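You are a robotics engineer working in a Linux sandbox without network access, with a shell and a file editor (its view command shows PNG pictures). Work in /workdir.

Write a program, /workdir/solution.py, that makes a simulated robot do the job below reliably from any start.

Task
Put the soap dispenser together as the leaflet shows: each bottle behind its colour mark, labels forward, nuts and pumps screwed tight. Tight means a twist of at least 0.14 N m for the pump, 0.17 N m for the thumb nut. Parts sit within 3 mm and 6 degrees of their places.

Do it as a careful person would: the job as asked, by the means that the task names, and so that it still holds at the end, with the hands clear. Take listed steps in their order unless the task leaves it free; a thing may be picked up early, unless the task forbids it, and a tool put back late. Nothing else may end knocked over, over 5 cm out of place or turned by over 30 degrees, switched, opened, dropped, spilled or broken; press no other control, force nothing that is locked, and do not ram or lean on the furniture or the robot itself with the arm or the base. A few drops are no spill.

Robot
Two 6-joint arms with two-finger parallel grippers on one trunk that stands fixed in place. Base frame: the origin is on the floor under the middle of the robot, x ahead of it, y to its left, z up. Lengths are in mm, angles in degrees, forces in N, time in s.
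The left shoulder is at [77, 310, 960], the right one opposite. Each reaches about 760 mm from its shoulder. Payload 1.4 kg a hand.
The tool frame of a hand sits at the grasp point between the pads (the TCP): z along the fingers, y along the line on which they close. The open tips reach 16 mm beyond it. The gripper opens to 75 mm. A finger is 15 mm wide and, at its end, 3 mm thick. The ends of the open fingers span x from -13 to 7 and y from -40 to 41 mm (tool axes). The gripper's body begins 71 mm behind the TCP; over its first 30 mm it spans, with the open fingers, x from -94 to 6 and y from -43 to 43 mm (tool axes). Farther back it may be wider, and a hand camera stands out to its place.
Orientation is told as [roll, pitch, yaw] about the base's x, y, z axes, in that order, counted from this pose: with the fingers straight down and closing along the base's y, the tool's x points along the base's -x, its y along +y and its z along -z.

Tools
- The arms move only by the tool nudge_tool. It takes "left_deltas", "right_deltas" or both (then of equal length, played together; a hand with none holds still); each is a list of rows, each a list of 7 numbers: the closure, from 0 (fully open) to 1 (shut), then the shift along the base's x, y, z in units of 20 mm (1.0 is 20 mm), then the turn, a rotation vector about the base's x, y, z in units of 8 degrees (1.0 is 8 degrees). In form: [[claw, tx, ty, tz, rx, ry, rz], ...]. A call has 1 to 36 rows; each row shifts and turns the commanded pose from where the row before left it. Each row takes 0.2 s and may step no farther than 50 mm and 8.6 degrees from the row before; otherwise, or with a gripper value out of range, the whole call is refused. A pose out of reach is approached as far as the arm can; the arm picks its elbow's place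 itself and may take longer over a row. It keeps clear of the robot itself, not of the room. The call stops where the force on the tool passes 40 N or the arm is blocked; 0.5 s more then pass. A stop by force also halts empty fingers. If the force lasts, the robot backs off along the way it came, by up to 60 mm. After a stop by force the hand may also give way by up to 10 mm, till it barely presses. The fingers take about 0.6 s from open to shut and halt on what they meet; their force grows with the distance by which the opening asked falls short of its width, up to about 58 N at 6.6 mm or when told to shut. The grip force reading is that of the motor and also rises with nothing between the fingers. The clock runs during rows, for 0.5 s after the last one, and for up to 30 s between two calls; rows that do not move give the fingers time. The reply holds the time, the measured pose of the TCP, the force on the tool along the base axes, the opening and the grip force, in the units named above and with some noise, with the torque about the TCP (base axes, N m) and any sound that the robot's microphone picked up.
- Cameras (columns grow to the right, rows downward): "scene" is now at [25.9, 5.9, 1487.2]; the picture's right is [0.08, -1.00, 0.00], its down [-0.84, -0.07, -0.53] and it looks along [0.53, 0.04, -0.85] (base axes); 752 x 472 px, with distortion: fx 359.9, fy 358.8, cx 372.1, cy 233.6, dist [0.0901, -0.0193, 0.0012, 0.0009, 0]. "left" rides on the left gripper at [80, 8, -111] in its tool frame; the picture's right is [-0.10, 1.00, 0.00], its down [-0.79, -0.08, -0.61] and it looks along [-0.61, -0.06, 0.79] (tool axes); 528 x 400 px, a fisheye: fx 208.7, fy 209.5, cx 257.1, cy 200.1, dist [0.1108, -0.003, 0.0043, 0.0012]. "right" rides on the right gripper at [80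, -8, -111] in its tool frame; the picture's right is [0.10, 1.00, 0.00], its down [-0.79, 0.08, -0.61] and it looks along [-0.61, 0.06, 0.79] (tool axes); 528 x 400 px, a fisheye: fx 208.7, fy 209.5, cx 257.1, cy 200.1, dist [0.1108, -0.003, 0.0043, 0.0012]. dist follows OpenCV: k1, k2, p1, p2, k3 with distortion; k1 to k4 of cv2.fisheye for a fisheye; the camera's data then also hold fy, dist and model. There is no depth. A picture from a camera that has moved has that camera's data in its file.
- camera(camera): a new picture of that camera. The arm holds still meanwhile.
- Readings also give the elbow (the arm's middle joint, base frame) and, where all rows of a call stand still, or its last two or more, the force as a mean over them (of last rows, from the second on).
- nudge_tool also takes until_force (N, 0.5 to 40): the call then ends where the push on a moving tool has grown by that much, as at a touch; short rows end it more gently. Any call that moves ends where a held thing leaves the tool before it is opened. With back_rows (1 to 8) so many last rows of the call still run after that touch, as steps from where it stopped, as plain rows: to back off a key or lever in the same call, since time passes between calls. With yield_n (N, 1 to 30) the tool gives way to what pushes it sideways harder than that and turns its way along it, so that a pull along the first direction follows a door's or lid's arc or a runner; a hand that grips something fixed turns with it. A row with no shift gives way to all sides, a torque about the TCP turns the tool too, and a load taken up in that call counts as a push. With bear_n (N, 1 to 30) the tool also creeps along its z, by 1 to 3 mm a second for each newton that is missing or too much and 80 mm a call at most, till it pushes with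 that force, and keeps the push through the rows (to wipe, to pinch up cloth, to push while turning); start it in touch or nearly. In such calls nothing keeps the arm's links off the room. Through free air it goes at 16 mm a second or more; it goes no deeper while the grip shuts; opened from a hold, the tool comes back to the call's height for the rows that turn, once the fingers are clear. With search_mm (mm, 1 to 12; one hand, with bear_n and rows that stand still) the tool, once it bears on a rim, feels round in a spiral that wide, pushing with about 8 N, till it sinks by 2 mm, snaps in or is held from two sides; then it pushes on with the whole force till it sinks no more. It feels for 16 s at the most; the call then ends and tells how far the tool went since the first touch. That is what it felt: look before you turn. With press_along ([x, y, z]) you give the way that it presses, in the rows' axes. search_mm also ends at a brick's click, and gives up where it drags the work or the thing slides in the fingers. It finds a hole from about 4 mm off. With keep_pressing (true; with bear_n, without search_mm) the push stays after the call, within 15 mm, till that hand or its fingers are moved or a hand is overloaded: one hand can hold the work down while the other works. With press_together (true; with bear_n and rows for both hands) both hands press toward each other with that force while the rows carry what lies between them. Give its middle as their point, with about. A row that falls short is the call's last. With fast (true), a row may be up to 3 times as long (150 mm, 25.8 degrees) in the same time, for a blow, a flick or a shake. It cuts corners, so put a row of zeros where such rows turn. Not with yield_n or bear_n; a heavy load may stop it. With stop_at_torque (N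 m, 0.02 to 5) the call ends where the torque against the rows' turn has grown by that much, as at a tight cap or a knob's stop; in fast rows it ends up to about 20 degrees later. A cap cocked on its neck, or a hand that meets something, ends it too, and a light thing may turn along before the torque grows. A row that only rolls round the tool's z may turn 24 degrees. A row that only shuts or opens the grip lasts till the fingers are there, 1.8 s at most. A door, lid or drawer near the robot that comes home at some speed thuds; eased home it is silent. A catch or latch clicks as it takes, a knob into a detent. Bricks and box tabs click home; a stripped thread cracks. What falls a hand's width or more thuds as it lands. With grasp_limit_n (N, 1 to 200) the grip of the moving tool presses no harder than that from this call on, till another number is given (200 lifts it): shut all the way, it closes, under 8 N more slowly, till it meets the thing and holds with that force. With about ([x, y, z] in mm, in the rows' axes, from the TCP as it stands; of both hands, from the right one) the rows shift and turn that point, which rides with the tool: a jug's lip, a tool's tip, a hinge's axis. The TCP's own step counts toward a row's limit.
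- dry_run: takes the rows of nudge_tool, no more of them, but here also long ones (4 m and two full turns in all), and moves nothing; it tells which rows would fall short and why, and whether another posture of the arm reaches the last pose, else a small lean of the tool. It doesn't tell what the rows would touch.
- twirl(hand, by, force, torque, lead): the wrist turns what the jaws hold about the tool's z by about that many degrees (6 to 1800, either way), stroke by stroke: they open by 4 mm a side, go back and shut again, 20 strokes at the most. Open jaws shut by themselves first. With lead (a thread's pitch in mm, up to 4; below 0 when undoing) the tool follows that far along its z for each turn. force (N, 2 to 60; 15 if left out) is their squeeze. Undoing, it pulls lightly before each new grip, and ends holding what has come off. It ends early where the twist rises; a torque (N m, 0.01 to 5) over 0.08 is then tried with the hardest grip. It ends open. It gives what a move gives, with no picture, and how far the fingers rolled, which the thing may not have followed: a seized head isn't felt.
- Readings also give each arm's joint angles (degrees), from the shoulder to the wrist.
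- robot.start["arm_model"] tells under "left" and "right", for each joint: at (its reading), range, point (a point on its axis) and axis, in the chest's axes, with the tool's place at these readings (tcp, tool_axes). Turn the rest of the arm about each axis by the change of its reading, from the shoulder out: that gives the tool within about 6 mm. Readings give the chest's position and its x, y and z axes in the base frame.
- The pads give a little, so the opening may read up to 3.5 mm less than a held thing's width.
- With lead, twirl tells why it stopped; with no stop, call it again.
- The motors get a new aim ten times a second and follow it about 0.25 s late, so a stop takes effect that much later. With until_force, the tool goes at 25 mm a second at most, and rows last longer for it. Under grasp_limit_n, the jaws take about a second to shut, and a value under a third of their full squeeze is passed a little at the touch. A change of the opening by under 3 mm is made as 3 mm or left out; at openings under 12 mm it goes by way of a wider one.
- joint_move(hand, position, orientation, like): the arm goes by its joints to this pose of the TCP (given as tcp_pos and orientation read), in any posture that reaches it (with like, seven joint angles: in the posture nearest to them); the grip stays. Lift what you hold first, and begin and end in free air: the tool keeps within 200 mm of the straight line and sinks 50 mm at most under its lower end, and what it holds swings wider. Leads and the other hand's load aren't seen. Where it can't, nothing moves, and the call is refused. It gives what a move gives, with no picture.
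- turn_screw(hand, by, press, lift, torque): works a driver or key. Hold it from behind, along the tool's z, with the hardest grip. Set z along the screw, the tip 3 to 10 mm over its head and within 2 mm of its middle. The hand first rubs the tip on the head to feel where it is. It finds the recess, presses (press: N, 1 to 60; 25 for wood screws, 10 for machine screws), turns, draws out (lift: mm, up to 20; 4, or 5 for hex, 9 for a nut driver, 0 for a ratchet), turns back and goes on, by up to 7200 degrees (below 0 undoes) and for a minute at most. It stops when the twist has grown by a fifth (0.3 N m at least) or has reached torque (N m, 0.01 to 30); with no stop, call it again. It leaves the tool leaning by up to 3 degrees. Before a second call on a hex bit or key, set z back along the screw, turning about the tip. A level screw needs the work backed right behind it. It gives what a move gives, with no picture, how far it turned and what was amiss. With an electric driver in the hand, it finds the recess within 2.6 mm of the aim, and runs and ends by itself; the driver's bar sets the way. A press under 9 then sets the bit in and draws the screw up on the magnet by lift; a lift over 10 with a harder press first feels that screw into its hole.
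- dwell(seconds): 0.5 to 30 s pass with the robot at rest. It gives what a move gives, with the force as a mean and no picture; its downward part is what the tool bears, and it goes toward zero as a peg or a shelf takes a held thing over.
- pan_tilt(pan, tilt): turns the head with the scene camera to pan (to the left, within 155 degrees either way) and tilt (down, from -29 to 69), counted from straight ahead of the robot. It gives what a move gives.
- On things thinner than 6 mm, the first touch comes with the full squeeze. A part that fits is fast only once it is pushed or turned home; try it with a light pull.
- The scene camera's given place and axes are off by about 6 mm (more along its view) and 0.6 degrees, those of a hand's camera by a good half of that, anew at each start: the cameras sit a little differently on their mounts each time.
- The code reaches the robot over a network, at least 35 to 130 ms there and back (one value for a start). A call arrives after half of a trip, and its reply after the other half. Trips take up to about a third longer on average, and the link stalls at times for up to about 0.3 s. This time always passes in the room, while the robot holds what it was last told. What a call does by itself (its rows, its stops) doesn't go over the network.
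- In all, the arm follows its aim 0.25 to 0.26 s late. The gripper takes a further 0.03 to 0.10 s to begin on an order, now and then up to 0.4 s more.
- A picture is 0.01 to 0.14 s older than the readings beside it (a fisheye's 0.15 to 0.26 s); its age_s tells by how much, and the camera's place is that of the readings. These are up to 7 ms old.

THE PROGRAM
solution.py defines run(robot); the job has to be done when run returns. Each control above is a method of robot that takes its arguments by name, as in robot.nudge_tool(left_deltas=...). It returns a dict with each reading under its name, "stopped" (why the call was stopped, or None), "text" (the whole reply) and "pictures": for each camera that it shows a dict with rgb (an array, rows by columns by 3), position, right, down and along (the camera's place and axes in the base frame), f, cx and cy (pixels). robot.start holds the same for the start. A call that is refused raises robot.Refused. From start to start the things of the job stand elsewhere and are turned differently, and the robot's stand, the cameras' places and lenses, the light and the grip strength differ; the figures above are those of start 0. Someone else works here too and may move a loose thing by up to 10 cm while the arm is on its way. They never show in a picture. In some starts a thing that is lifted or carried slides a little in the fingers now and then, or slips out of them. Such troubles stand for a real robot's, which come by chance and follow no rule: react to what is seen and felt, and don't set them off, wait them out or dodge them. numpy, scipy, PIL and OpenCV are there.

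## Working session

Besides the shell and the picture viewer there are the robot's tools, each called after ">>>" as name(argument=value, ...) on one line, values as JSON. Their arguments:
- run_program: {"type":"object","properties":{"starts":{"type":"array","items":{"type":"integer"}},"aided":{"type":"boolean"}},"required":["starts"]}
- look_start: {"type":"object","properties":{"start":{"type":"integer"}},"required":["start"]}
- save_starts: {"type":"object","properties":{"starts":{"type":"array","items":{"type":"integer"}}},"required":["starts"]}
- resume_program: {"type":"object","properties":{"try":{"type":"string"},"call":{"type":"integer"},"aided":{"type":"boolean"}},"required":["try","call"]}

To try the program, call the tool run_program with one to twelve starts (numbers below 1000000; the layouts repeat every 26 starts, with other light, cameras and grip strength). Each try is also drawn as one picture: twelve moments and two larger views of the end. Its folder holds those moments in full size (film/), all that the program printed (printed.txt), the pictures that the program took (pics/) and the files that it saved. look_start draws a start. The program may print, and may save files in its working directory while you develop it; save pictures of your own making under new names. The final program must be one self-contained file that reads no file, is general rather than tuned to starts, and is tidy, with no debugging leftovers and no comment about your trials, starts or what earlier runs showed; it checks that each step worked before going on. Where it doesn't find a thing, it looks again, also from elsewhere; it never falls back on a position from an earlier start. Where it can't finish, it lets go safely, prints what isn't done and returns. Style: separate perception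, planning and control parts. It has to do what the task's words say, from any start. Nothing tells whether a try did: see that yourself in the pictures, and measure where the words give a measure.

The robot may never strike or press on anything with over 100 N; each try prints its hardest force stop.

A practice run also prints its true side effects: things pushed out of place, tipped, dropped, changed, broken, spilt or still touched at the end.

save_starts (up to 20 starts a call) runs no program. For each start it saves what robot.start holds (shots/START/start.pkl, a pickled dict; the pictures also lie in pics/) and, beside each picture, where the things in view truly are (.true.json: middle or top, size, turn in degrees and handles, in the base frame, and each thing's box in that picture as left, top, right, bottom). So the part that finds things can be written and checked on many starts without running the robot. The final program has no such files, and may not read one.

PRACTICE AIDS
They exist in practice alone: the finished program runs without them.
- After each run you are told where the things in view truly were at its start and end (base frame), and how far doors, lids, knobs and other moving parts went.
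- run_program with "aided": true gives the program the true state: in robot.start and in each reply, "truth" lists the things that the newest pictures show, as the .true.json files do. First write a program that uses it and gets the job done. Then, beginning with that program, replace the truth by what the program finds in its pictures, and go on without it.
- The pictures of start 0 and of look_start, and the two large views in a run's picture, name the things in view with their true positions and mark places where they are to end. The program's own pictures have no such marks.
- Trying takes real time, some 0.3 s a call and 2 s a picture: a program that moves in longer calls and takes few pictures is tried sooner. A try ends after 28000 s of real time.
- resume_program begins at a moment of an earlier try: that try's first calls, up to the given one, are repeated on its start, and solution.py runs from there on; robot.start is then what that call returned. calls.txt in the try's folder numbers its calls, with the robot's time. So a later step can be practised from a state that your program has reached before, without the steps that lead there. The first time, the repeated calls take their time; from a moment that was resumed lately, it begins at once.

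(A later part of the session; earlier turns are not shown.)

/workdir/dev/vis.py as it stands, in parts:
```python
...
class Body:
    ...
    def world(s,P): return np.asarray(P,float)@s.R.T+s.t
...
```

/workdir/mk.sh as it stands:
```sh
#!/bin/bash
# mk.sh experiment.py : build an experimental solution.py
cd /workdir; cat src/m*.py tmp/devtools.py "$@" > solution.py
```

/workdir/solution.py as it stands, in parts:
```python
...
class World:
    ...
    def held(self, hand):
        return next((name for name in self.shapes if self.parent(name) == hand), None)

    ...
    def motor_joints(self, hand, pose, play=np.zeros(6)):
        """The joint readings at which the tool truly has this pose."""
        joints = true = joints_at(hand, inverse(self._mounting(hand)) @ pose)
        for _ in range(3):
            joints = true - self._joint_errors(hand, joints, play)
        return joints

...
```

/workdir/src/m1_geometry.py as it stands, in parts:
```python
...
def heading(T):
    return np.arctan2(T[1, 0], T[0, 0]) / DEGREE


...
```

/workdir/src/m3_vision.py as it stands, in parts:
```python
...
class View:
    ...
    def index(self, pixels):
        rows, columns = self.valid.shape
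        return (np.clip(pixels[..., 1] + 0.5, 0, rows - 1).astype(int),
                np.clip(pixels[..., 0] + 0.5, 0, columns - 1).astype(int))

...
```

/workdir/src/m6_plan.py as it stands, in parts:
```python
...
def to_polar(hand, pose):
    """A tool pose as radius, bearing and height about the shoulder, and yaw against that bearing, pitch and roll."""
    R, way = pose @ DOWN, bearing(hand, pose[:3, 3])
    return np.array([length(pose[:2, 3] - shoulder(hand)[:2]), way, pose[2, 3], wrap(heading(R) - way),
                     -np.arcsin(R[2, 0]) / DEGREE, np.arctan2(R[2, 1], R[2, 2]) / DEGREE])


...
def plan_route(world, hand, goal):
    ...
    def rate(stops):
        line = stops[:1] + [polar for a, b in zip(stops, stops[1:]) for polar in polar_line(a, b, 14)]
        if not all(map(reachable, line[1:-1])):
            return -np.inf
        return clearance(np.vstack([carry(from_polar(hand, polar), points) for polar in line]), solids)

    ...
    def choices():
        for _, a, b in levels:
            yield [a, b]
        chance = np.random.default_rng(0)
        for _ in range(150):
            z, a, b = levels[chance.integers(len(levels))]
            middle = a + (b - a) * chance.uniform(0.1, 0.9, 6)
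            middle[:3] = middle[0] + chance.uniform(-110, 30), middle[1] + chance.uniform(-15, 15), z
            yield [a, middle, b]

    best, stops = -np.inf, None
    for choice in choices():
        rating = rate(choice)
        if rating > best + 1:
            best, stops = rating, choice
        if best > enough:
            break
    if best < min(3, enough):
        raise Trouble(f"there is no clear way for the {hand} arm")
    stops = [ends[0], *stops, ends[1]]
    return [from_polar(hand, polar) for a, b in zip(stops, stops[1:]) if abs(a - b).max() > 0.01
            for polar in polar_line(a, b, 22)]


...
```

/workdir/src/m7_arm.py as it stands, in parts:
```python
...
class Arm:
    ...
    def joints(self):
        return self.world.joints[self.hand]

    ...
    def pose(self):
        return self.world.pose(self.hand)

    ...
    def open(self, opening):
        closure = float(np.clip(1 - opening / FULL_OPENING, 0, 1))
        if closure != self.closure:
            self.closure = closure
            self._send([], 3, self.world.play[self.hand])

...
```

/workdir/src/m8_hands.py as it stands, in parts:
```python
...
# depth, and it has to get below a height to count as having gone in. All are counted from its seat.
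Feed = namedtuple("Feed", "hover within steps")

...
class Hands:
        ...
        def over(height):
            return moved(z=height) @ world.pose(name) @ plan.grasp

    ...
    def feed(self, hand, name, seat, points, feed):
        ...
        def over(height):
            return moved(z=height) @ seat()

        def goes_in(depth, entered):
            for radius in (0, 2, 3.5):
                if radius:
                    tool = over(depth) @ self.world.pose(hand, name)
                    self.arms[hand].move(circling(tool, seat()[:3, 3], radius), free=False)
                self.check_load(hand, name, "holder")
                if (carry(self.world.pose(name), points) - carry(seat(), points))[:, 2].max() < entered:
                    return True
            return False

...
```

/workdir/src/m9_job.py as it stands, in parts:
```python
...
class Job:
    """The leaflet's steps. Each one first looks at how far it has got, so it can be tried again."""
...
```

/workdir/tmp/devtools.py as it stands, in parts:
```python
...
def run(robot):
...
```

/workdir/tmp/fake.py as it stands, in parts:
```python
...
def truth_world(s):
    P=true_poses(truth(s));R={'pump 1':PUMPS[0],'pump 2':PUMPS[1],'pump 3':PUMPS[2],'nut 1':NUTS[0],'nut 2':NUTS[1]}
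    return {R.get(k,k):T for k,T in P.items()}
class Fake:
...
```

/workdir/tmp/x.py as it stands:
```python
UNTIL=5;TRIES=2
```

```bash
cd /workdir && cut -c1-220 runs/023_start27/trace.txt | grep -v "settle miss" | head -230
```

```text
   0     0 == find the parts
   4     9   see s 
   4     9 search holder True T(429 134 798 y-12 t0) err(-9.7 -8.9 0.0 y-0 l0)
   4     9 search pump board True 
   4     9 search bottle board True T(-50 301 4 y-69 t0) err(2.2 -1.1 0.0 y-1 l0)
   4     9 search plate True T(35 -241 23 y13 t0) err(-0.7 0.8 0.0 y-0 l0)
   4     9 search pan True T(-121 195 17 y124 t0) err(2.7 0.5 0.5 y-1 l0)
   4     9 search first pump True T(192 -271 73 y-77 t0) err(-1.5 -0.6 0.3 y0 l0)
   4     9 search second pump True T(207 -339 73 y-77 t0) err(-1.5 -0.6 0.3 y1 l0)
   4     9 search third pump True T(176 -203 73 y-77 t0) err(-1.3 -0.6 0.3 y0 l0)
   4     9 search orange bottle True T(68 287 66 y-69 t0) err(1.2 -2.6 0.0 y-1 l0)
   4     9 search green bottle True T(-41 264 66 y-19 t0) err(1.8 -1.8 0.0 y-2 l0)
   4     9 search white bottle True T(-28 370 66 y-63 t0) err(2.6 -2.0 0.0 y-3 l0)
   4     9 search first nut True T(124 -339 16 y123 t0) err(-1.5 0.3 0.5 y0 l0)
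   4     9 search second nut True T(-3 -362 16 y-77 t0) err(-1.2 1.0 0.5 y0 l0)
   4     9   see s holder:0.72/1.00/0.71 pubo:0.80/0.94/0.77 bobo:0.81/0.78/0.79 plate:0.87/1.00/0.87 pan:0.85/1.00/0.85 fipu:0.71/0.96/0.64 sepu:0.71/0.95/0.65 thpu:0.71/0.96/0.64 orbo:0.74/1.00/0.70 grbo:0.74/1.00/0.70
   4     9       holder on None T(429 134 798 y-12 t0) err(-7.1 -8.8 0.0 y-0 l0)  
   4     9 travel right
   6    45   see r holder:0.67/0.45/0.63 pubo:0.79/0.75/0.73 plate:0.86/0.80/0.86 fipu:0.72/0.62/0.68 sepu:0.72/0.96/0.64 thpu:0.72/0.96/0.64 finu:0.81/1.00/0.78 senu:0.85/1.00/0.84
   6    45       holder on None T(429 134 798 y-12 t0) err(-6.5 -8.8 0.0 y-0 l0)  
   6    45 travel right
   8    51   see r holder:0.73/0.31/0.69 pubo:0.78/0.80/0.71 plate:0.82/1.00/0.81 fipu:0.70/0.68/0.65 sepu:0.74/0.96/0.68 thpu:0.59/0.67/0.56 finu:0.77/1.00/0.73 senu:0.82/1.00/0.79
   8    51       holder on None T(429 134 798 y-12 t0) err(-6.5 -8.8 0.0 y-0 l0)  
   8    51 travel left
  11    63   see l holder:0.76/0.65/0.72 pubo:0.84/0.21/0.81 bobo:0.82/0.56/0.82 plate:0.81/0.41/0.81 pan:0.86/1.00/0.86 orbo:0.79/0.79/0.77 grbo:0.73/1.00/0.68 whbo:0.80/1.00/0.78
  11    63       holder on None T(429 134 798 y-12 t0) err(-6.1 -8.0 0.0 y-0 l0)  
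  11    63 travel left
  13    68   see l holder:0.73/0.44/0.71 bobo:0.81/0.72/0.79 pan:0.85/1.00/0.85 orbo:0.82/0.32/0.81 grbo:0.70/1.00/0.67 whbo:0.80/0.96/0.79
  13    68       holder on None T(429 134 798 y-12 t0) err(-6.2 -7.9 0.0 y-0 l0)  
  13    68 == done find the parts T(429 134 798 y-12 t0) err(-6.2 -7.9 0.0 y-0 l0) | holder T(429 134 798 y-12 t0) err(-6.2 -7.9 0.0 y-0 l0)
  13    68 == stand the holder within reach
  13    68 plan holder left tilt 0.0 cost 0
  13    68 drag
  13    68 grip holder
  14    70 travel left
  16    75   see l holder:0.76/0.97/0.74 bobo:0.85/0.12/0.85
  16    75       holder on None T(429 134 798 y-12 t0) err(-6.8 -7.7 0.0 y-0 l0)  
  16    75 line_up left left 1.8 holder
  18    78   see l holder:0.76/0.94/0.75
  18    78       holder on None T(429 134 798 y-12 t0) err(-6.8 -7.7 0.0 y-0 l0)  
  19    80   slide miss [-0.2 -0.6  1.5] [ 0.1 -0.4 -0.3] F [0.7 0.2 2.1]
  19    80 shut_on left holder 200
  20    82   opening 6.5
  21    84   slide miss [ -0.7   1.1 -19.8] [0.8 0.4 0.2] F [  1.   -0.1 -12.9]
  22    90   slide miss [ 28.6  15.1 -18.3] [ 3.  -5.5  5.6] F [-0.5  3.8 -9.4]
  23    91   slide miss [ 28.5  16.1 -17.5] [ 2.7 -5.1  5.8] F [ 1.5  6.3 -7.4]
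  24    93   slide miss [ 25.5  11.5 -17.3] [ 2.3 -4.9  4.3] F [ 7.6  1.  -7.7]
  25    95   slide miss [-0.5 -1.3  5.6] [ 0.6 -0.3  0.4] F [-6.4  2.3  4.7]
  25    95 let_go left holder
  29   100   see l holder:0.76/0.97/0.73 pubo:0.66/0.37/0.58 bobo:0.82/0.40/0.80 plate:0.81/0.70/0.80 pan:0.84/1.00/0.84 fipu:0.82/0.22/0.81 sepu:0.67/0.15/0.36 thpu:0.86/0.11/0.86 grbo:0.81/0.32/0.80 finu:0.73/0.43/0.68
  29   100       holder on None T(378 87 798 y-73 t0) err(-6.2 -6.3 0.0 y-0 l0)  
  29   100 == done stand the holder within reach T(378 87 798 y-73 t0) err(-6.2 -6.3 0.0 y-0 l0) | holder T(378 87 798 y-73 t0) err(-6.2 -6.3 0.0 y-0 l0)
  29   100 == put the green bottle in
  29   100 plan green bottle left tilt 0.0 cost 0
  29   100 take green bottle
  29   100 grip green bottle
  30   103 travel left
  32   107   see l bobo:0.82/0.72/0.80 pan:0.84/1.00/0.84 orbo:0.76/1.00/0.72 grbo:0.73/1.00/0.72 whbo:0.71/0.29/0.69
  32   107       green bottle on None T(-281 155 66 y42 t0) err(2.3 1.3 0.0 y-0 l0)  [ 0.   0.  -3.4  7.5]
  32   107 line_up left left 1.8 green bottle
  35   113   see l bobo:0.81/0.71/0.78 pan:0.84/1.00/0.84 orbo:0.74/1.00/0.68 grbo:0.75/0.99/0.74 whbo:0.69/0.26/0.67
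  35   113       green bottle on None T(-281 155 66 y42 t0) err(2.2 1.3 0.0 y-0 l0)  [ 0.   0.  -3.4  8. ]
  36   115   slide miss [-0.6 -1.7 -0.2] [ 0.1 -0.  -0. ] F [-0.4 -0.3  2.5]
  36   115 shut_on left green bottle 30
  37   117   opening 20.6
  38   120   slide miss [ -4.    0.1 -11.6] [-0.4  1.3  0.1] F [-1.   0.6 -4.6]
  39   120   see l bobo:0.81/0.70/0.80 pan:0.85/1.00/0.85 orbo:0.75/1.00/0.73 grbo:0.70/0.61/0.65 whbo:0.81/0.17/0.78
  39   120       green bottle on left T(-281 148 89 y42 t1) err(1.7 2.1 0.3 y0 l1) grip [ -0.2  -0.1 108.9 -68.  166.6   0.2] [ 0.   0.  -3.4  8. ]
  39   120 bring left green bottle
  39   120 travel left
  41   126   see l holder:0.77/0.55/0.75 pubo:0.78/0.50/0.74 bobo:0.84/0.17/0.83 plate:0.87/0.88/0.87 pan:0.76/0.34/0.76 fipu:0.75/0.56/0.73 thpu:0.75/0.96/0.71 grbo:0.74/0.61/0.71 finu:0.85/0.58/0.85
  41   126       green bottle on left T(53 -43 112 y0 t1) err(0.2 -0.7 1.0 y0 l1) grip [ -0.4  -0.3 108.4 -67.6 166.4   0.3] [ 0.   0.  -3.4  8. ]
  42   130   slide miss [-1.1  1.6 -6.6] [0.9 0.4 0.2] F [-6.2  3.  -4.1]
  42   130 feed left green bottle
  42   130 line_up left green bottle 1.5 green bottle holder
  47   139   see l holder:0.78/0.88/0.74 pubo:0.72/0.39/0.68 bobo:0.84/0.22/0.82 plate:0.87/0.58/0.87 pan:0.77/0.82/0.71 fipu:0.79/0.21/0.76 thpu:0.74/0.96/0.68 grbo:0.72/0.61/0.71
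  47   139       green bottle on left T(55 23 100 y0 t1) err(0.3 -1.0 0.3 y0 l1) grip [ -0.6  -0.2 108.4 -67.6 166.4   0.1] [ 0.   0.  -3.4  8. ]
  51   147   see l holder:0.77/0.88/0.74 pubo:0.72/0.39/0.68 bobo:0.84/0.22/0.84 plate:0.87/0.60/0.87 pan:0.76/0.82/0.72 fipu:0.83/0.22/0.81 thpu:0.75/0.96/0.69 grbo:0.72/0.61/0.70
  51   147       green bottle on left T(55 22 100 y0 t1) err(0.9 -1.4 1.1 y-0 l1) grip [   0.     0.1  108.8   67.8 -166.6   -0. ] [ 0.   0.  -3.4  8. ]
  55   155   see l holder:0.78/0.88/0.74 pubo:0.72/0.39/0.70 bobo:0.85/0.23/0.85 plate:0.87/0.57/0.87 pan:0.78/0.88/0.75 fipu:0.81/0.29/0.80 thpu:0.75/0.96/0.70 grbo:0.75/0.61/0.74
  55   155       green bottle on left T(56 25 105 y0 t0) err(0.9 -1.0 1.0 y-0 l0) grip [ -0.5   0.1 108.8 -68.  166.5  -0.2] [ 0.   0.  -3.4  8. ]
  57   158   see l holder:0.78/0.88/0.75 pubo:0.73/0.39/0.72 bobo:0.85/0.23/0.85 plate:0.86/0.58/0.85 pan:0.76/0.86/0.74 fipu:0.80/0.29/0.79 thpu:0.74/0.96/0.69 grbo:0.74/0.61/0.73
  57   158       green bottle on left T(56 24 105 y0 t0) err(0.2 -0.8 0.3 y-0 l0) grip [ -0.6   0.1 108.8 -68.  166.5  -0.2] [ 0.   0.  -3.4  8. ]
  58   161   slide miss [-0.8 -0.7  5.4] [-0.1 -0.3 -0.3] F [ 4.  -0.5 -1.5]
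  59   161   see l holder:0.78/0.89/0.75 pubo:0.72/0.38/0.68 bobo:0.84/0.20/0.82 plate:0.87/0.56/0.87 pan:0.75/0.71/0.66 fipu:0.81/0.18/0.80 thpu:0.75/0.96/0.71 grbo:0.73/0.61/0.71
  59   161       green bottle on left T(55 23 90 y0 t0) err(1.5 -1.2 0.1 y-0 l1) grip [   0.8    0.2  109.3   67.5 -166.1   -0.3] [-2.1  0.  -3.4  8. ]
  60   164   slide miss [-0.6  0.7 11.8] [-0.4 -0.5  0. ] F [ 1.  -0.6 -0.1]
  61   164   see l holder:0.78/0.86/0.75 pubo:0.77/0.37/0.72 bobo:0.85/0.19/0.85 plate:0.87/0.54/0.87 pan:0.75/0.66/0.57 thpu:0.74/0.96/0.70 grbo:0.70/0.47/0.67
  61   164       green bottle on left T(55 22 79 y0 t1) err(1.2 -0.7 0.2 y0 l1) grip [   0.5    0.2  109.1   67.4 -166.4   -0.3] [-2.1  0.  -3.4  8. ]
  63   169   see l holder:0.78/0.86/0.74 pubo:0.76/0.39/0.70 bobo:0.84/0.19/0.83 plate:0.87/0.54/0.86 pan:0.71/0.65/0.55 thpu:0.73/0.96/0.69 grbo:0.71/0.47/0.68
  63   169       green bottle on left T(56 23 79 y-1 t1) err(0.2 -1.1 0.3 y1 l1) grip [   0.1    0.2  109.    67.3 -166.7   -0.1] [-2.1  0.  -3.4  8. ]
  65   175   see l holder:0.78/0.85/0.74 pubo:0.76/0.38/0.72 bobo:0.85/0.18/0.85 plate:0.87/0.54/0.87 pan:0.75/0.60/0.63 thpu:0.74/0.96/0.72 grbo:0.71/0.46/0.68
  65   175       green bottle on left T(56 23 75 y0 t0) err(0.4 -1.3 0.2 y0 l0) grip [  -0.2    0.2  109.    67.5 -166.8    0. ] [-2.1  0.  -3.4  8. ]
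  66   178   slide miss [-1.5 -0.2 -4.3] [0.3 0.7 0.2] F [-2.8  1.1 -3.1]
  66   178 line_up left green bottle 1.5 green bottle holder
  69   183   see l holder:0.78/0.88/0.73 pubo:0.74/0.39/0.72 bobo:0.84/0.23/0.82 plate:0.87/0.56/0.87 pan:0.78/0.89/0.75 fipu:0.83/0.21/0.82 thpu:0.75/0.96/0.70 grbo:0.75/0.61/0.74
  69   183       green bottle on left T(54 23 100 y0 t0) err(1.1 -0.7 1.1 y0 l1) grip [ -0.7   0.1 109.  -67.6 166.7  -0.2] [-2.1  0.  -3.4  8. ]
  70   186   slide miss [-0.7 -0.9  2.8] [-0.1 -0.2 -0.2] F [ 4.9 -1.6 -1.8]
  71   186   see l holder:0.78/0.88/0.74 pubo:0.72/0.37/0.68 bobo:0.85/0.21/0.84 plate:0.87/0.56/0.87 pan:0.76/0.71/0.67 fipu:0.77/0.16/0.73 thpu:0.74/0.96/0.71 grbo:0.75/0.61/0.72
  71   186       green bottle on left T(55 23 87 y0 t0) err(1.6 -1.1 0.6 y0 l1) grip [   0.3    0.2  109.2   67.4 -166.4   -0.2] [-2.1  0.  -3.4  8. ]
  72   189   slide miss [0.1 0.8 9.3] [-0.3 -0.3 -0.1] F [ 1.3 -0.8 -1.2]
  73   189   see l holder:0.77/0.86/0.73 pubo:0.76/0.38/0.72 bobo:0.85/0.19/0.85 plate:0.86/0.54/0.86 pan:0.73/0.65/0.61 thpu:0.74/0.96/0.71 grbo:0.70/0.47/0.67
  73   189       green bottle on left T(55 23 76 y-1 t0) err(1.0 -1.3 0.7 y1 l0) grip [   0.     0.2  109.1   67.2 -166.7   -0. ] [-2.1  0.  -3.4  8. ]
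  75   194   see l holder:0.77/0.85/0.73 pubo:0.75/0.38/0.69 bobo:0.83/0.19/0.80 plate:0.87/0.54/0.87 pan:0.74/0.62/0.62 thpu:0.75/0.96/0.72 grbo:0.72/0.46/0.67
  75   194       green bottle on left T(55 23 74 y-1 t1) err(1.1 -1.3 0.0 y1 l1) grip [  -0.2    0.2  109.    67.3 -166.8    0.1] [-2.1  0.  -3.4  8. ]
  77   200   see l holder:0.78/0.85/0.75 pubo:0.76/0.38/0.71 bobo:0.83/0.18/0.81 plate:0.87/0.54/0.87 pan:0.70/0.62/0.61 thpu:0.74/0.96/0.71 grbo:0.70/0.46/0.67
  77   200       green bottle on left T(55 23 76 y0 t1) err(1.3 -1.3 0.5 y0 l1) grip [ -0.4   0.2 109.  -67.4 166.9  -0.1] [-2.1  0.  -3.4  8. ]
  78   204   slide miss [-1.2  1.3 -5.6] [0.3 0.6 0.4] F [-2.7  1.3 -3.4]
  78   204 line_up left green bottle 1.5 green bottle holder
  80   206   see l holder:0.78/0.88/0.74 pubo:0.74/0.39/0.71 bobo:0.85/0.23/0.85 plate:0.87/0.60/0.87 pan:0.76/0.88/0.72 fipu:0.80/0.29/0.78 thpu:0.75/0.96/0.69 grbo:0.74/0.61/0.74
  80   206       green bottle on left T(56 23 104 y0 t0) err(0.6 -0.4 0.3 y-0 l0) grip [ -1.1   0.2 109.  -67.5 166.6  -0.3] [-2.1  0.  -3.4  8. ]
  81   209   slide miss [-0.3 -0.1  4.2] [-0.  -0.2 -0. ] F [ 2.7 -2.1 -0.7]
  82   209   see l holder:0.78/0.88/0.74 pubo:0.71/0.38/0.69 bobo:0.84/0.21/0.84 plate:0.87/0.56/0.87 pan:0.78/0.72/0.68 fipu:0.75/0.17/0.74 thpu:0.74/0.96/0.69 grbo:0.74/0.61/0.73
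  82   209       green bottle on left T(55 23 89 y0 t0) err(1.4 -1.3 -0.2 y-0 l1) grip [   0.2    0.1  109.3   67.3 -166.5   -0.2] [-2.1  0.  -3.4  8. ]
  83   212   slide miss [-1.   0.7  9.7] [-0.4 -0.4  0.3] F [ 2.9 -0.7 -0.1]
  84   212   see l holder:0.78/0.85/0.74 pubo:0.76/0.38/0.70 bobo:0.85/0.19/0.85 plate:0.87/0.54/0.87 pan:0.72/0.65/0.58 thpu:0.75/0.96/0.72 grbo:0.70/0.47/0.67
  84   212       green bottle on left T(55 23 77 y0 t1) err(0.7 -1.4 0.2 y0 l1) grip [  -0.1    0.2  109.2   67.2 -166.8   -0. ] [-2.1  0.  -3.4  8. ]
  86   217   see l holder:0.78/0.85/0.74 pubo:0.76/0.38/0.71 bobo:0.83/0.19/0.80 plate:0.87/0.54/0.87 pan:0.72/0.62/0.58 thpu:0.75/0.96/0.71 grbo:0.69/0.47/0.66
  86   217       green bottle on left T(55 23 75 y0 t0) err(1.2 -0.9 0.7 y0 l1) grip [  -0.4    0.1  109.    67.3 -166.9    0. ] [-2.1  0.  -3.4  8. ]
  88   222   see l holder:0.77/0.85/0.74 pubo:0.77/0.38/0.72 bobo:0.83/0.18/0.81 plate:0.87/0.54/0.87 pan:0.70/0.60/0.67 thpu:0.74/0.96/0.71 grbo:0.71/0.46/0.67
  88   222       green bottle on left T(55 23 74 y0 t0) err(1.3 -1.0 0.4 y0 l1) grip [ -0.9   0.2 109.  -67.2 166.8  -0.2] [-2.1  0.  -3.4  8. ]
  89   226   slide miss [-0.9  0.1 -4. ] [0.2 0.7 0.3] F [-2.8  1.4 -4.4]
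  89   226 line_up left green bottle 1.5 green bottle holder
  92   231   see l holder:0.78/0.88/0.76 pubo:0.73/0.39/0.70 bobo:0.85/0.24/0.85 plate:0.87/0.58/0.87 pan:0.78/0.91/0.75 fipu:0.79/0.29/0.77 thpu:0.73/0.96/0.68 grbo:0.75/0.60/0.74
  92   231       green bottle on left T(55 24 105 y0 t0) err(0.1 -1.2 1.0 y0 l0) grip [ -1.4   0.1 109.  -67.4 166.4  -0.4] [-2.1  0.  -3.4  8. ]
  93   234   slide miss [-1.6 -0.9  7.5] [-0.2 -0.5 -0.3] F [ 2.7 -1.7 -0.6]
  94   234   see l holder:0.77/0.88/0.73 pubo:0.71/0.39/0.69 bobo:0.85/0.21/0.84 plate:0.87/0.57/0.87 pan:0.74/0.74/0.62 fipu:0.80/0.21/0.80 thpu:0.75/0.96/0.71 grbo:0.75/0.61/0.73
  94   234       green bottle on left T(55 23 92 y0 t1) err(1.5 -1.8 0.1 y-0 l1) grip [   0.1    0.2  109.5   67.3 -166.5   -0.2] [-2.1  0.  -3.4  8. ]
  96   239   see l holder:0.78/0.88/0.75 pubo:0.74/0.38/0.70 bobo:0.84/0.22/0.84 plate:0.87/0.57/0.86 pan:0.77/0.79/0.63 fipu:0.81/0.20/0.78 thpu:0.74/0.96/0.70 grbo:0.74/0.61/0.70
  96   239       green bottle on left T(56 22 91 y-1 t1) err(0.6 -0.7 0.1 y1 l1) grip [   0.6    0.1  109.6   66.7 -166.4   -0.5] [-4.8  0.  -3.4  8. ]
  97   242   slide miss [-1.4  0.6 15.6] [-0.9 -0.5  0.1] F [-1.6 -0.7  0.1]
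  98   242   see l holder:0.77/0.88/0.72 pubo:0.77/0.39/0.72 bobo:0.85/0.20/0.85 plate:0.87/0.56/0.87 pan:0.75/0.71/0.57 fipu:0.75/0.15/0.70 thpu:0.74/0.96/0.71 grbo:0.72/0.47/0.70
  98   242       green bottle on left T(55 22 83 y-1 t1) err(1.2 -1.0 -0.1 y1 l1) grip [  -0.1    0.1  109.5   66.8 -166.8   -0.2] [-4.8  0.  -3.4  8. ]
 100   248   see l holder:0.78/0.85/0.75 pubo:0.76/0.39/0.72 bobo:0.85/0.19/0.84 plate:0.87/0.55/0.87 pan:0.72/0.64/0.60 thpu:0.74/0.96/0.71 grbo:0.72/0.47/0.68
 100   248       green bottle on left T(55 23 77 y0 t0) err(1.3 -1.3 0.7 y0 l1) grip [  -0.6    0.1  109.3   67.  -167.1    0.1] [-4.8  0.  -3.4  8. ]
 102   253   see l holder:0.78/0.84/0.75 pubo:0.77/0.38/0.74 bobo:0.85/0.18/0.85 plate:0.87/0.55/0.87 pan:0.74/0.60/0.67 thpu:0.75/0.96/0.72 grbo:0.72/0.46/0.68
 102   253       green bottle on left T(55 23 73 y-1 t1) err(1.1 -1.4 0.2 y1 l1) grip [ -1.    0.1 109.1 -67.  166.8  -0.2] [-4.8  0.  -3.4  8. ]
 102   253 let_go left green bottle holder
 106   259   see l holder:0.77/0.82/0.73 pubo:0.75/0.42/0.74 bobo:0.83/0.21/0.79 plate:0.87/0.62/0.87 pan:0.76/0.64/0.69 fipu:0.80/0.41/0.78 thpu:0.74/0.96/0.68 grbo:0.70/0.85/0.65
 106   259       green bottle on holder T(56 23 69 y0 t0) err(0.4 -0.5 0.3 y-1 l0)  [-4.8  0.  -3.4  8. ]
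 106   259 == done put the green bottle in T(56 23 69 y0 t0) err(0.3 -0.1 0.0 y-1 l0) | holder T(378 87 798 y-73 t0) err(-6.4 -6.0 0.0 y-0 l0)
 106   259 == put the white bottle in
 106   259 plan white bottle left tilt 8.0 cost 0
 106   259 take white bottle
 106   259 grip white bottle
 107   261 travel left
 109   267   see l bobo:0.80/0.50/0.79 orbo:0.71/1.00/0.70 whbo:0.78/1.00/0.75
 109   267       white bottle on None T(-367 218 66 y-2 t0) err(3.2 2.0 0.0 y-1 l0)  [-4.7  0.   0.   8. ]
 109   267 line_up left left 1.8 white bottle
 115   279   see l bobo:0.82/0.46/0.81 orbo:0.71/1.00/0.70 whbo:0.78/1.00/0.75
 115   279       white bottle on None T(-367 218 66 y-2 t0) err(2.9 2.0 0.0 y-1 l0)  [-4.7  0.   0.   8. ]
 118   284   see l bobo:0.81/0.48/0.80 orbo:0.72/1.00/0.70 whbo:0.78/1.00/0.75
 118   284       white bottle on None T(-367 218 66 y-2 t0) err(2.7 1.9 0.0 y-1 l0)  [-4.7  0.   0.   8. ]
 119   287   slide miss [ 0.3 -1.2  0.6] [ 0.2  0.4 -0.2] F [0.4 0.4 1.3]
 119   287 shut_on left white bottle 30
 120   289   opening 20.6
 121   291   slide miss [-1.1 -0.8 -7.2] [-0.3  0.9 -0. ] F [-5.4 -2.2 -3.5]
 122   291   see l bobo:0.82/0.39/0.78 orbo:0.71/1.00/0.69 whbo:0.78/0.63/0.74
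 122   291       white bottle on left T(-366 215 94 y-3 t1) err(2.5 1.8 -0.1 y-0 l1) grip [  13.5   -0.4  109.9   21.7 -170.8   -1.9] [-4.7  0.   0.   8. ]
 122   291 bring left white bottle
 122   291 travel left
 124   299   see l holder:0.75/0.73/0.75 pubo:0.75/0.71/0.69 bobo:0.82/0.63/0.82 plate:0.84/1.00/0.83 pan:0.79/1.00/0.78 fipu:0.67/0.96/0.65 sepu:0.61/0.74/0.57 thpu:0.74/0.97/0.69 orbo:0.85/0.10/0.84 grbo:0.69/0.91/0.67
 124   299       white bottle on left T(-1 -44 112 y1 t1) err(-0.2 0.3 -0.4 y-1 l1) grip [  13.4   -0.4  109.7   21.1 -171.1   -1.7] [-4.7  0.   0.   8. ]
 125   303   slide miss [ 0.6  1.6 -1.4] [-0.   0.3  0.2] F [-5.3  1.9 -3.3]
 125   303 feed left white bottle
 125   303 line_up left white bottle 1.5 white bottle holder
 129   310   see l holder:0.78/0.80/0.75 pubo:0.72/0.50/0.64 bobo:0.83/0.74/0.83 plate:0.85/0.74/0.85 pan:0.79/0.96/0.78 fipu:0.65/0.95/0.62 sepu:0.77/0.12/0.76 thpu:0.73/0.96/0.70 orbo:0.67/0.26/0.61 grbo:0.73/0.92/0.69
 129   310       white bottle on left T(-1 22 102 y0 t0) err(0.5 -0.5 -0.6 y-0 l0) grip [  13.4   -0.4  110.2   21.1 -170.8   -1.9] [-4.7  0.   0.   8. ]
 130   313   slide miss [-0.1 -0.4  2.1] [-0.2  0.1  0.1] F [-0.4  0.2  0.4]
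 131   313   see l holder:0.77/0.79/0.73 pubo:0.76/0.47/0.68 bobo:0.83/0.72/0.83 plate:0.83/0.71/0.82 pan:0.82/0.96/0.77 fipu:0.62/0.82/0.54 thpu:0.74/0.96/0.70 orbo:0.76/0.21/0.70 grbo:0.72/0.92/0.68 whbo:0.76/0.63/0.72
 131   313       white bottle on left T(-1 22 88 y0 t0) err(0.5 0.3 -1.3 y0 l0) grip [  13.5   -0.4  110.6   20.9 -170.6   -2. ] [-4.7  0.   0.   8. ]
 132   316   slide miss [0.7 1.  3.2] [-0.3  0.2  0.3] F [ 0.1  0.4 -0.4]
 133   316   see l holder:0.77/0.79/0.75 pubo:0.75/0.44/0.69 bobo:0.84/0.66/0.84 plate:0.79/0.68/0.77 pan:0.78/0.94/0.72 fipu:0.66/0.57/0.59 thpu:0.75/0.96/0.71 orbo:0.75/0.18/0.71 grbo:0.74/0.92/0.70 whbo:0.72/0.55/0.65
 133   316       white bottle on left T(-1 22 71 y0 t0) err(0.6 0.6 -0.4 y0 l0) grip [  13.2   -0.5  110.6   21.2 -170.8   -1.9] [-4.7  0.   0.   8. ]
 133   316 let_go left white bottle holder
 137   322   see l holder:0.79/0.81/0.75 pubo:0.74/0.53/0.63 bobo:0.82/0.71/0.80 plate:0.86/0.77/0.86 pan:0.81/0.95/0.76 fipu:0.66/0.95/0.61 sepu:0.76/0.25/0.75 thpu:0.74/0.96/0.70 orbo:0.69/0.18/0.61 grbo:0.72/0.92/0.70
 137   322       white bottle on holder T(-1 22 69 y0 t0) err(0.7 0.4 -0.9 y0 l0)  [-4.7  0.   0.   8. ]
 137   322 == done put the white bottle in T(-1 22 69 y0 t0) err(0.7 0.3 0.0 y0 l0) | holder T(378 87 798 y-73 t0) err(-6.1 -5.9 0.0 y-0 l0)
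 137   322 == put the orange bottle in
 137   322 plan orange bottle left tilt 16.0 cost 0
 137   322 take orange bottle
 137   322 grip orange bottle
 138   324 travel left
 140   329   see l bobo:0.83/0.42/0.79 orbo:0.80/1.00/0.80
 140   329       orange bottle on None T(-249 261 66 y-8 t0) err(3.4 0.9 0.0 y-1 l0)  [-4.  0. -8.  8.]
 140   329 line_up left left 1.8 orange bottle
 143   334   see l bobo:0.81/0.42/0.76 orbo:0.77/1.00/0.72
 143   334       orange bottle on None T(-249 261 66 y-8 t0) err(3.4 0.8 0.0 y-1 l0)  [-4.  0. -8.  8.]
 144   336   slide miss [ 0.8 -0.8 -1.3] [-0.  -0.1 -0. ] F [3.2 0.4 1.1]
 144   336 shut_on left orange bottle 30
 145   338   opening 21.4
 146   341   slide miss [-1.1  1.  -1.3] [-0.1  0.7  0.2] F [-7.2 -1.  -3.3]
 147   341   see l bobo:0.84/0.41/0.84 orbo:0.76/0.66/0.65
 147   341       orange bottle on left T(-248 259 100 y-8 t1) err(2.8 1.6 -0.0 y-1 l1) grip [  29.5    0.1  104.6   -0.5 -163.9    0.1] [-4.  0. -8.  8.]
 147   341 bring left orange bottle
 147   341 travel left
 149   347   see l holder:0.72/0.62/0.70 pubo:0.72/0.73/0.68 bobo:0.83/0.91/0.81 plate:0.78/1.00/0.77 pan:0.82/1.00/0.73 fipu:0.62/0.96/0.61 sepu:0.71/0.96/0.68 thpu:0.72/0.97/0.65 orbo:0.75/0.68/0.67 grbo:0.76/0.77/0.73
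 149   347       orange bottle on left T(-60 -46 114 y1 t1) err(0.0 0.7 -0.2 y-1 l1) grip [  29.5    0.1  104.7   -0.5 -163.9    0.1] [-4.  0. -8.  8.]
 150   351   slide miss [ 0.1 -0.7 -0.5] [-0.2  0.1 -0. ] F [-3.9  1.8 -3.3]
 150   351 feed left orange bottle
 150   351 line_up left orange bottle 1.5 orange bottle holder
 155   361   see l holder:0.73/0.68/0.70 pubo:0.72/0.57/0.62 bobo:0.84/0.93/0.84 plate:0.78/0.66/0.76 pan:0.84/1.00/0.82 fipu:0.69/0.96/0.68 sepu:0.72/0.85/0.68 thpu:0.73/0.96/0.70 orbo:0.74/0.67/0.63 grbo:0.80/0.77/0.78
 155   361       orange bottle on left T(-56 22 104 y1 t0) err(0.3 -0.1 0.4 y-1 l0) grip [  29.4    0.1  104.7   -0.5 -164.     0.1] [-4.  0. -8.  8.]
 156   364   slide miss [-0.1 -1.   1.6] [-0.  -0.3 -0.1] F [1.1 0.2 0.4]
 157   364   see l holder:0.73/0.68/0.69 pubo:0.66/0.49/0.53 bobo:0.83/0.90/0.83 plate:0.79/0.61/0.78 pan:0.84/1.00/0.83 fipu:0.72/0.96/0.69 sepu:0.70/0.70/0.67 thpu:0.67/0.96/0.62 orbo:0.72/0.61/0.57 grbo:0.77/0.76/0.76
 157   364       orange bottle on left T(-56 22 86 y0 t0) err(0.4 0.1 0.5 y-0 l0) grip [  29.1    0.1  104.8   -0.6 -164.1    0.1] [-4.  0. -8.  8.]
 158   367   slide miss [-0.7 -0.1  2.1] [ 0.1 -0.1 -0.1] F [0.5 0.8 2.2]
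 159   367   see l holder:0.72/0.67/0.70 pubo:0.71/0.45/0.55 bobo:0.83/0.87/0.83 plate:0.81/0.56/0.79 pan:0.85/1.00/0.83 fipu:0.74/0.96/0.69 sepu:0.67/0.45/0.65 thpu:0.70/0.96/0.62 orbo:0.70/0.58/0.54 grbo:0.77/0.74/0.76
 159   367       orange bottle on left T(-56 21 69 y1 t0) err(-0.1 0.3 0.2 y-1 l0) grip [  29.     0.1  104.7   -0.4 -164.2    0.1] [-4.  0. -8.  8.]
 159   367 let_go left orange bottle holder
 163   373   see l holder:0.73/0.67/0.69 pubo:0.72/0.61/0.63 bobo:0.83/0.92/0.83 plate:0.78/0.69/0.76 pan:0.84/1.00/0.83 fipu:0.68/0.95/0.67 sepu:0.74/0.89/0.67 thpu:0.73/0.96/0.68 orbo:0.79/0.91/0.78 grbo:0.79/0.78/0.78
 163   373       orange bottle on holder T(-56 21 69 y1 t0) err(-0.3 0.2 0.0 y-1 l0)  [-4.  0. -8.  8.]
 163   373 == done put the orange bottle in T(-56 21 69 y1 t0) err(-0.3 0.4 -0.0 y-1 l0) | holder T(378 87 798 y-73 t0) err(-5.9 -6.0 0.0 y-0 l0)
 163   373 END holder T(378 87 798 y-73 t0) err(-5.9 -6.0 0.0 y-0 l0)
 163   373 END pump board T(270 -7 40 y-16 t0) err(0.3 -2.2 -36.0 y-0 l0)
 163   373 END bottle board T(-318 165 4 y-8 t0) err(1.9 1.6 0.0 y-1 l0)
 163   373 END plate T(198 -24 23 y74 t0) err(-0.4 -1.6 0.0 y-0 l0)
 163   373 END pan T(-259 51 17 y-175 t0) err(1.4 1.8 0.5 y-1 l0)
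 163   373 END first pump T(300 99 73 y-16 t0) err(0.8 -2.9 0.3 y1 l0)
 163   373 END second pump T(367 79 73 y-16 t0) err(0.7 -3.3 0.3 y2 l0)
 163   373 END third pump T(233 118 73 y-16 t0) err(0.9 -2.6 0.3 y-1 l0)
 163   373 END orange bottle T(-56 21 69 y1 t0) err(-0.3 0.4 -0.0 y-1 l0)
 163   373 END green bottle T(56 23 69 y0 t0) err(0.5 -0.2 0.0 y-1 l0)
 163   373 END white bottle T(-1 22 69 y0 t0) err(0.8 0.3 0.0 y-0 l0)
 163   373 END first nut T(326 7 16 y-176 t0) err(-0.3 -2.3 0.5 y0 l0)
 163   373 END second nut T(286 -116 16 y-16 t0) err(-0.9 -2.1 0.5 y0 l0)
```

View /workdir/runs/023_start27/film.png

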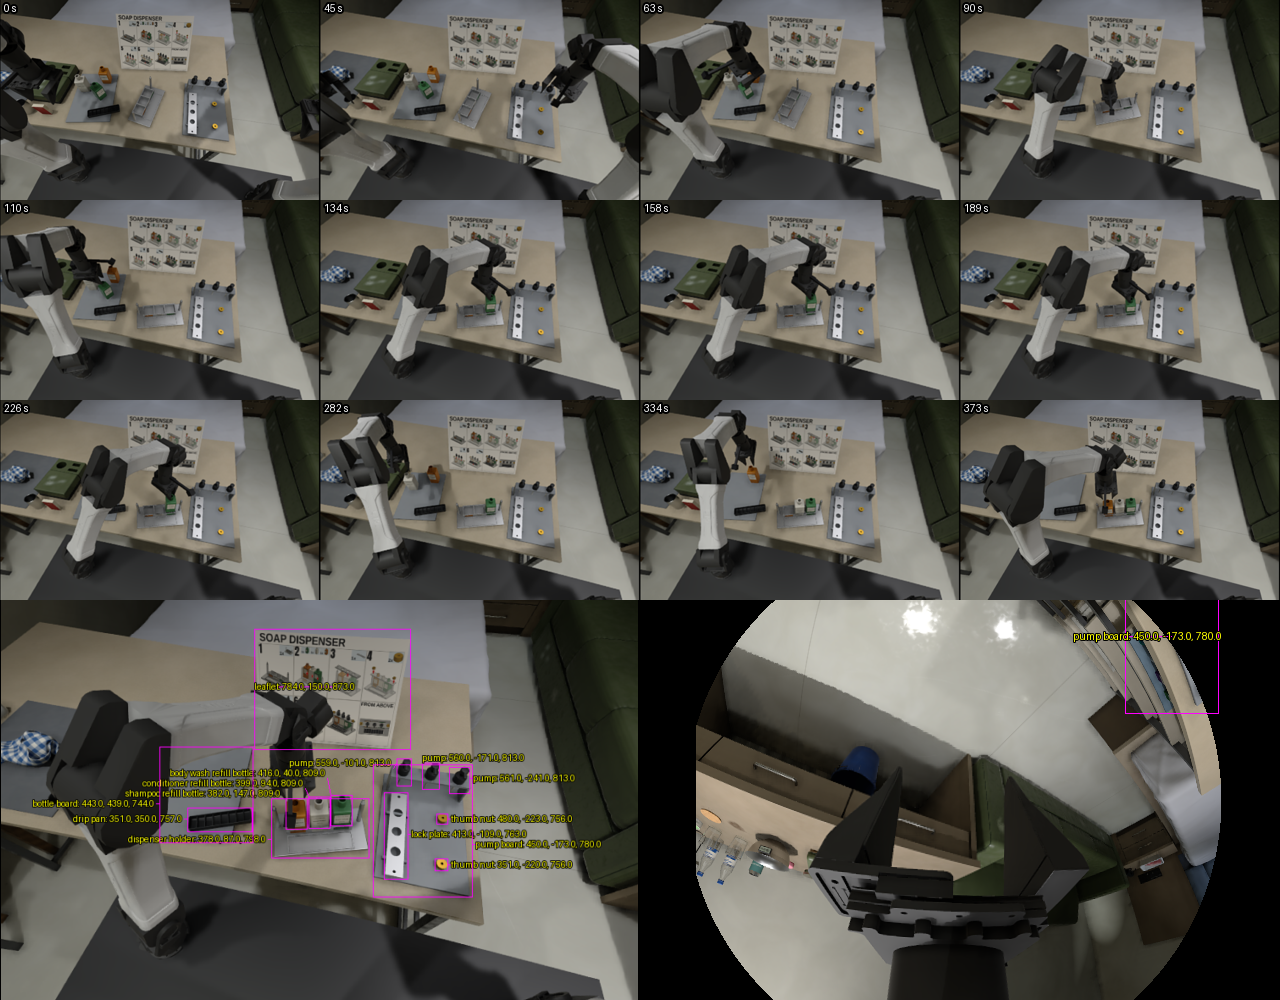

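```bash
cd /workdir && python3 - <<'E'
import re
p='src/m8_hands.py';s=open(p).read()
s=s.replace("""            for radius in (0, 2, 3.5):
                if radius:
                    tool = over(depth) @ self.world.pose(hand, name)
""","""            for radius in (0, 1.2, 2.4, 3.6):
                if radius:
                    tool = over(depth - 5 * radius) @ self.world.pose(hand, name)
""")
s=s.replace("Feed = namedtuple","Feed = namedtuple")
open(p,'w').write(s)
E
cat > tmp/dbg.py <<'E'
import sys
src=open('/workdir/tmp/fake.py').read().split('TRIES=1')[0]
exec(src)
_pr=plan_route
def plan_route(W,h,g):
    try: return _pr(W,h,g)
    except Trouble:
        print(h,W.held(h),to_polar(h,W.pose(h)),to_polar(h,g),W.joints[h],W.motor_joints(h,g),rel(W,'holder'))
        pickle.dump((W.pose(h),g),open('/workdir/tmp/dbg.pkl','wb'));raise
def rel(W,n): T=W.pose(n);return T[:3,3],heading(T)
TRIES=1
s=10;R=Fake(s);P=truth_world(s);J=Job(R);J.run();print(P['pan'][:3,3],heading(P['pan']))
E
OMP_NUM_THREADS=1 python3 tmp/dbg.py; for s in 26 28 29; do grep -E "TROUBLE|STOP|SOUND|== done|plan " runs/023_start$s/trace.txt | cut -c1-130; done
```

```text
left None [407.46 -33.13 812.51 109.2    0.28  16.  ] [404.57 -33.39 940.   -51.74 -12.7   15.58] [-25.29  49.86  73.91  72.24  -3.82 100.84] [-38.12  17.62  94.38  48.2    1.06 -45.4 ] (array([345.76,  85.32, 740.  ]), np.float64(76.00214844714536))
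Could not put the drip pan in: there is no clear way for the left arm.
Not done: put the drip pan in; check the dispenser
[358. 536. 749.] 166.0
  13    67 == done find the parts T(467 77 798 y-64 t0) err(2.8 1.4 0.0 y1 l0) | holder T(467 77 798 y-64 t0) err(2.8 1.4 0.0 y1 l
  13    67 plan holder left tilt 0.0 cost 0
  31   101 == done stand the holder within reach T(364 78 798 y-76 t0) err(2.8 -0.9 0.0 y1 l0) | holder T(364 78 798 y-76 t0) err(
  34   110 plan green bottle left tilt 0.0 cost 0
  58   159 == done put the green bottle in T(56 22 69 y0 t0) err(0.4 -0.2 -0.0 y0 l0) | holder T(364 78 798 y-76 t0) err(2.8 0.7 0
  58   159 plan white bottle left tilt 0.0 cost 0
  83   209 == done put the white bottle in T(0 22 69 y-1 t0) err(-0.2 0.1 -0.0 y1 l0) | holder T(364 78 798 y-76 t0) err(2.5 -0.1 
  83   209 plan orange bottle left tilt 16.0 cost 0
 107   255 == done put the orange bottle in T(-56 21 69 y0 t0) err(-1.1 0.7 -0.0 y-0 l0) | holder T(364 78 798 y-76 t0) err(3.2 0.
  13    70 == done find the parts T(488 132 798 y-49 t0) err(5.0 -1.5 0.0 y-0 l0) | holder T(488 132 798 y-49 t0) err(5.0 -1.5 0.0
  13    70 plan holder left tilt 0.0 cost 0
  29   103 == done stand the holder within reach T(390 67 798 y1 t0) err(5.0 1.2 0.0 y-1 l0) | holder T(390 67 798 y1 t0) err(5.0 
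  29   103 plan green bottle left tilt 0.0 cost 0
  53   152 == done put the green bottle in T(55 22 69 y-1 t0) err(0.9 -0.7 -0.0 y0 l0) | holder T(390 67 798 y1 t0) err(4.5 0.6 0.
  53   152 plan white bottle left tilt 16.0 cost 0
  83   221 == done put the white bottle in T(-1 22 69 y0 t0) err(0.5 -0.1 0.0 y1 l0) | holder T(390 67 798 y1 t0) err(4.9 0.8 0.0 
  83   221 plan orange bottle left tilt 16.0 cost 0
 107   272 == done put the orange bottle in T(-57 22 69 y0 t0) err(0.5 0.3 0.0 y-0 l0) | holder T(390 67 798 y1 t0) err(5.1 0.7 0.
  13    69 == done find the parts T(370 115 798 y10 t0) err(-6.6 -0.5 0.0 y-0 l0) | holder T(370 115 798 y10 t0) err(-6.6 -0.5 0.0
  13    69 plan holder left tilt 0.0 cost 0
  29    99 == done stand the holder within reach T(337 98 798 y10 t0) err(-7.2 -2.0 0.0 y0 l0) | holder T(337 98 798 y10 t0) err(-
  29    99 plan green bottle left tilt 0.0 cost 0
  54   155 == done put the green bottle in T(56 22 69 y0 t0) err(-0.2 0.4 -0.0 y0 l0) | holder T(337 98 798 y10 t0) err(-7.4 -1.3 
  54   155 plan white bottle left tilt 0.0 cost 0
  81   213 == done put the white bottle in T(-0 22 69 y-1 t0) err(-0.3 -0.6 0.0 y1 l0) | holder T(337 98 798 y10 t0) err(-6.7 -1.3
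  81   213 plan orange bottle left tilt 0.0 cost 0
 106   270 == done put the orange bottle in T(-56 21 69 y-1 t0) err(-0.3 1.1 0.0 y0 l0) | holder T(337 98 798 y10 t0) err(-7.1 -1.
```

```bash
cd /workdir && python3 - <<'E'
p='src/m6_plan.py';s=open(p).read()
old=s[s.index("        chance = np.random.default_rng(0)"):s.index("    best, stops = -np.inf, None\n    for choice")]
new='''        chance = np.random.default_rng(0)
        for _ in range(600):
            z, a, b = levels[chance.integers(len(levels))]
            middle = a + (b - a) * chance.uniform(0, 1, 6)
            middle += chance.uniform((-110, -15, 0, 0, -15, -15), (30, 15, 0, 0, 15, 15))
            middle[2] = z
            yield [a, middle, b]

'''
s=s.replace(old,new)
s=s.replace('''    for choice in choices():
        rating = rate(choice)
        if rating > best + 1:
            best, stops = rating, choice
        if best > enough:
            break''','''    for count, choice in enumerate(choices()):
        rating = rate(choice)
        if rating > best + 1:
            best, stops = rating, choice
        if best > enough - count / 25:
            break''')
s=s.replace("    if best < min(3, enough):\n","    if best < min(3, enough):\n")
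open(p,'w').write(s)
E
sed -i 's/if best > enough - count \/ 25:/if best > max(enough - count \/ 25, min(3, enough)):/' src/m6_plan.py
time OMP_NUM_THREADS=1 python3 tmp/dbg.py; echo "TRIES=3" > tmp/x.py && ./mk.sh tmp/x.py
```

```text
The dispenser is put together.
[358. 536. 749.] 166.0
real	0m13.247s
user	0m13.088s
sys	0m0.091s
```

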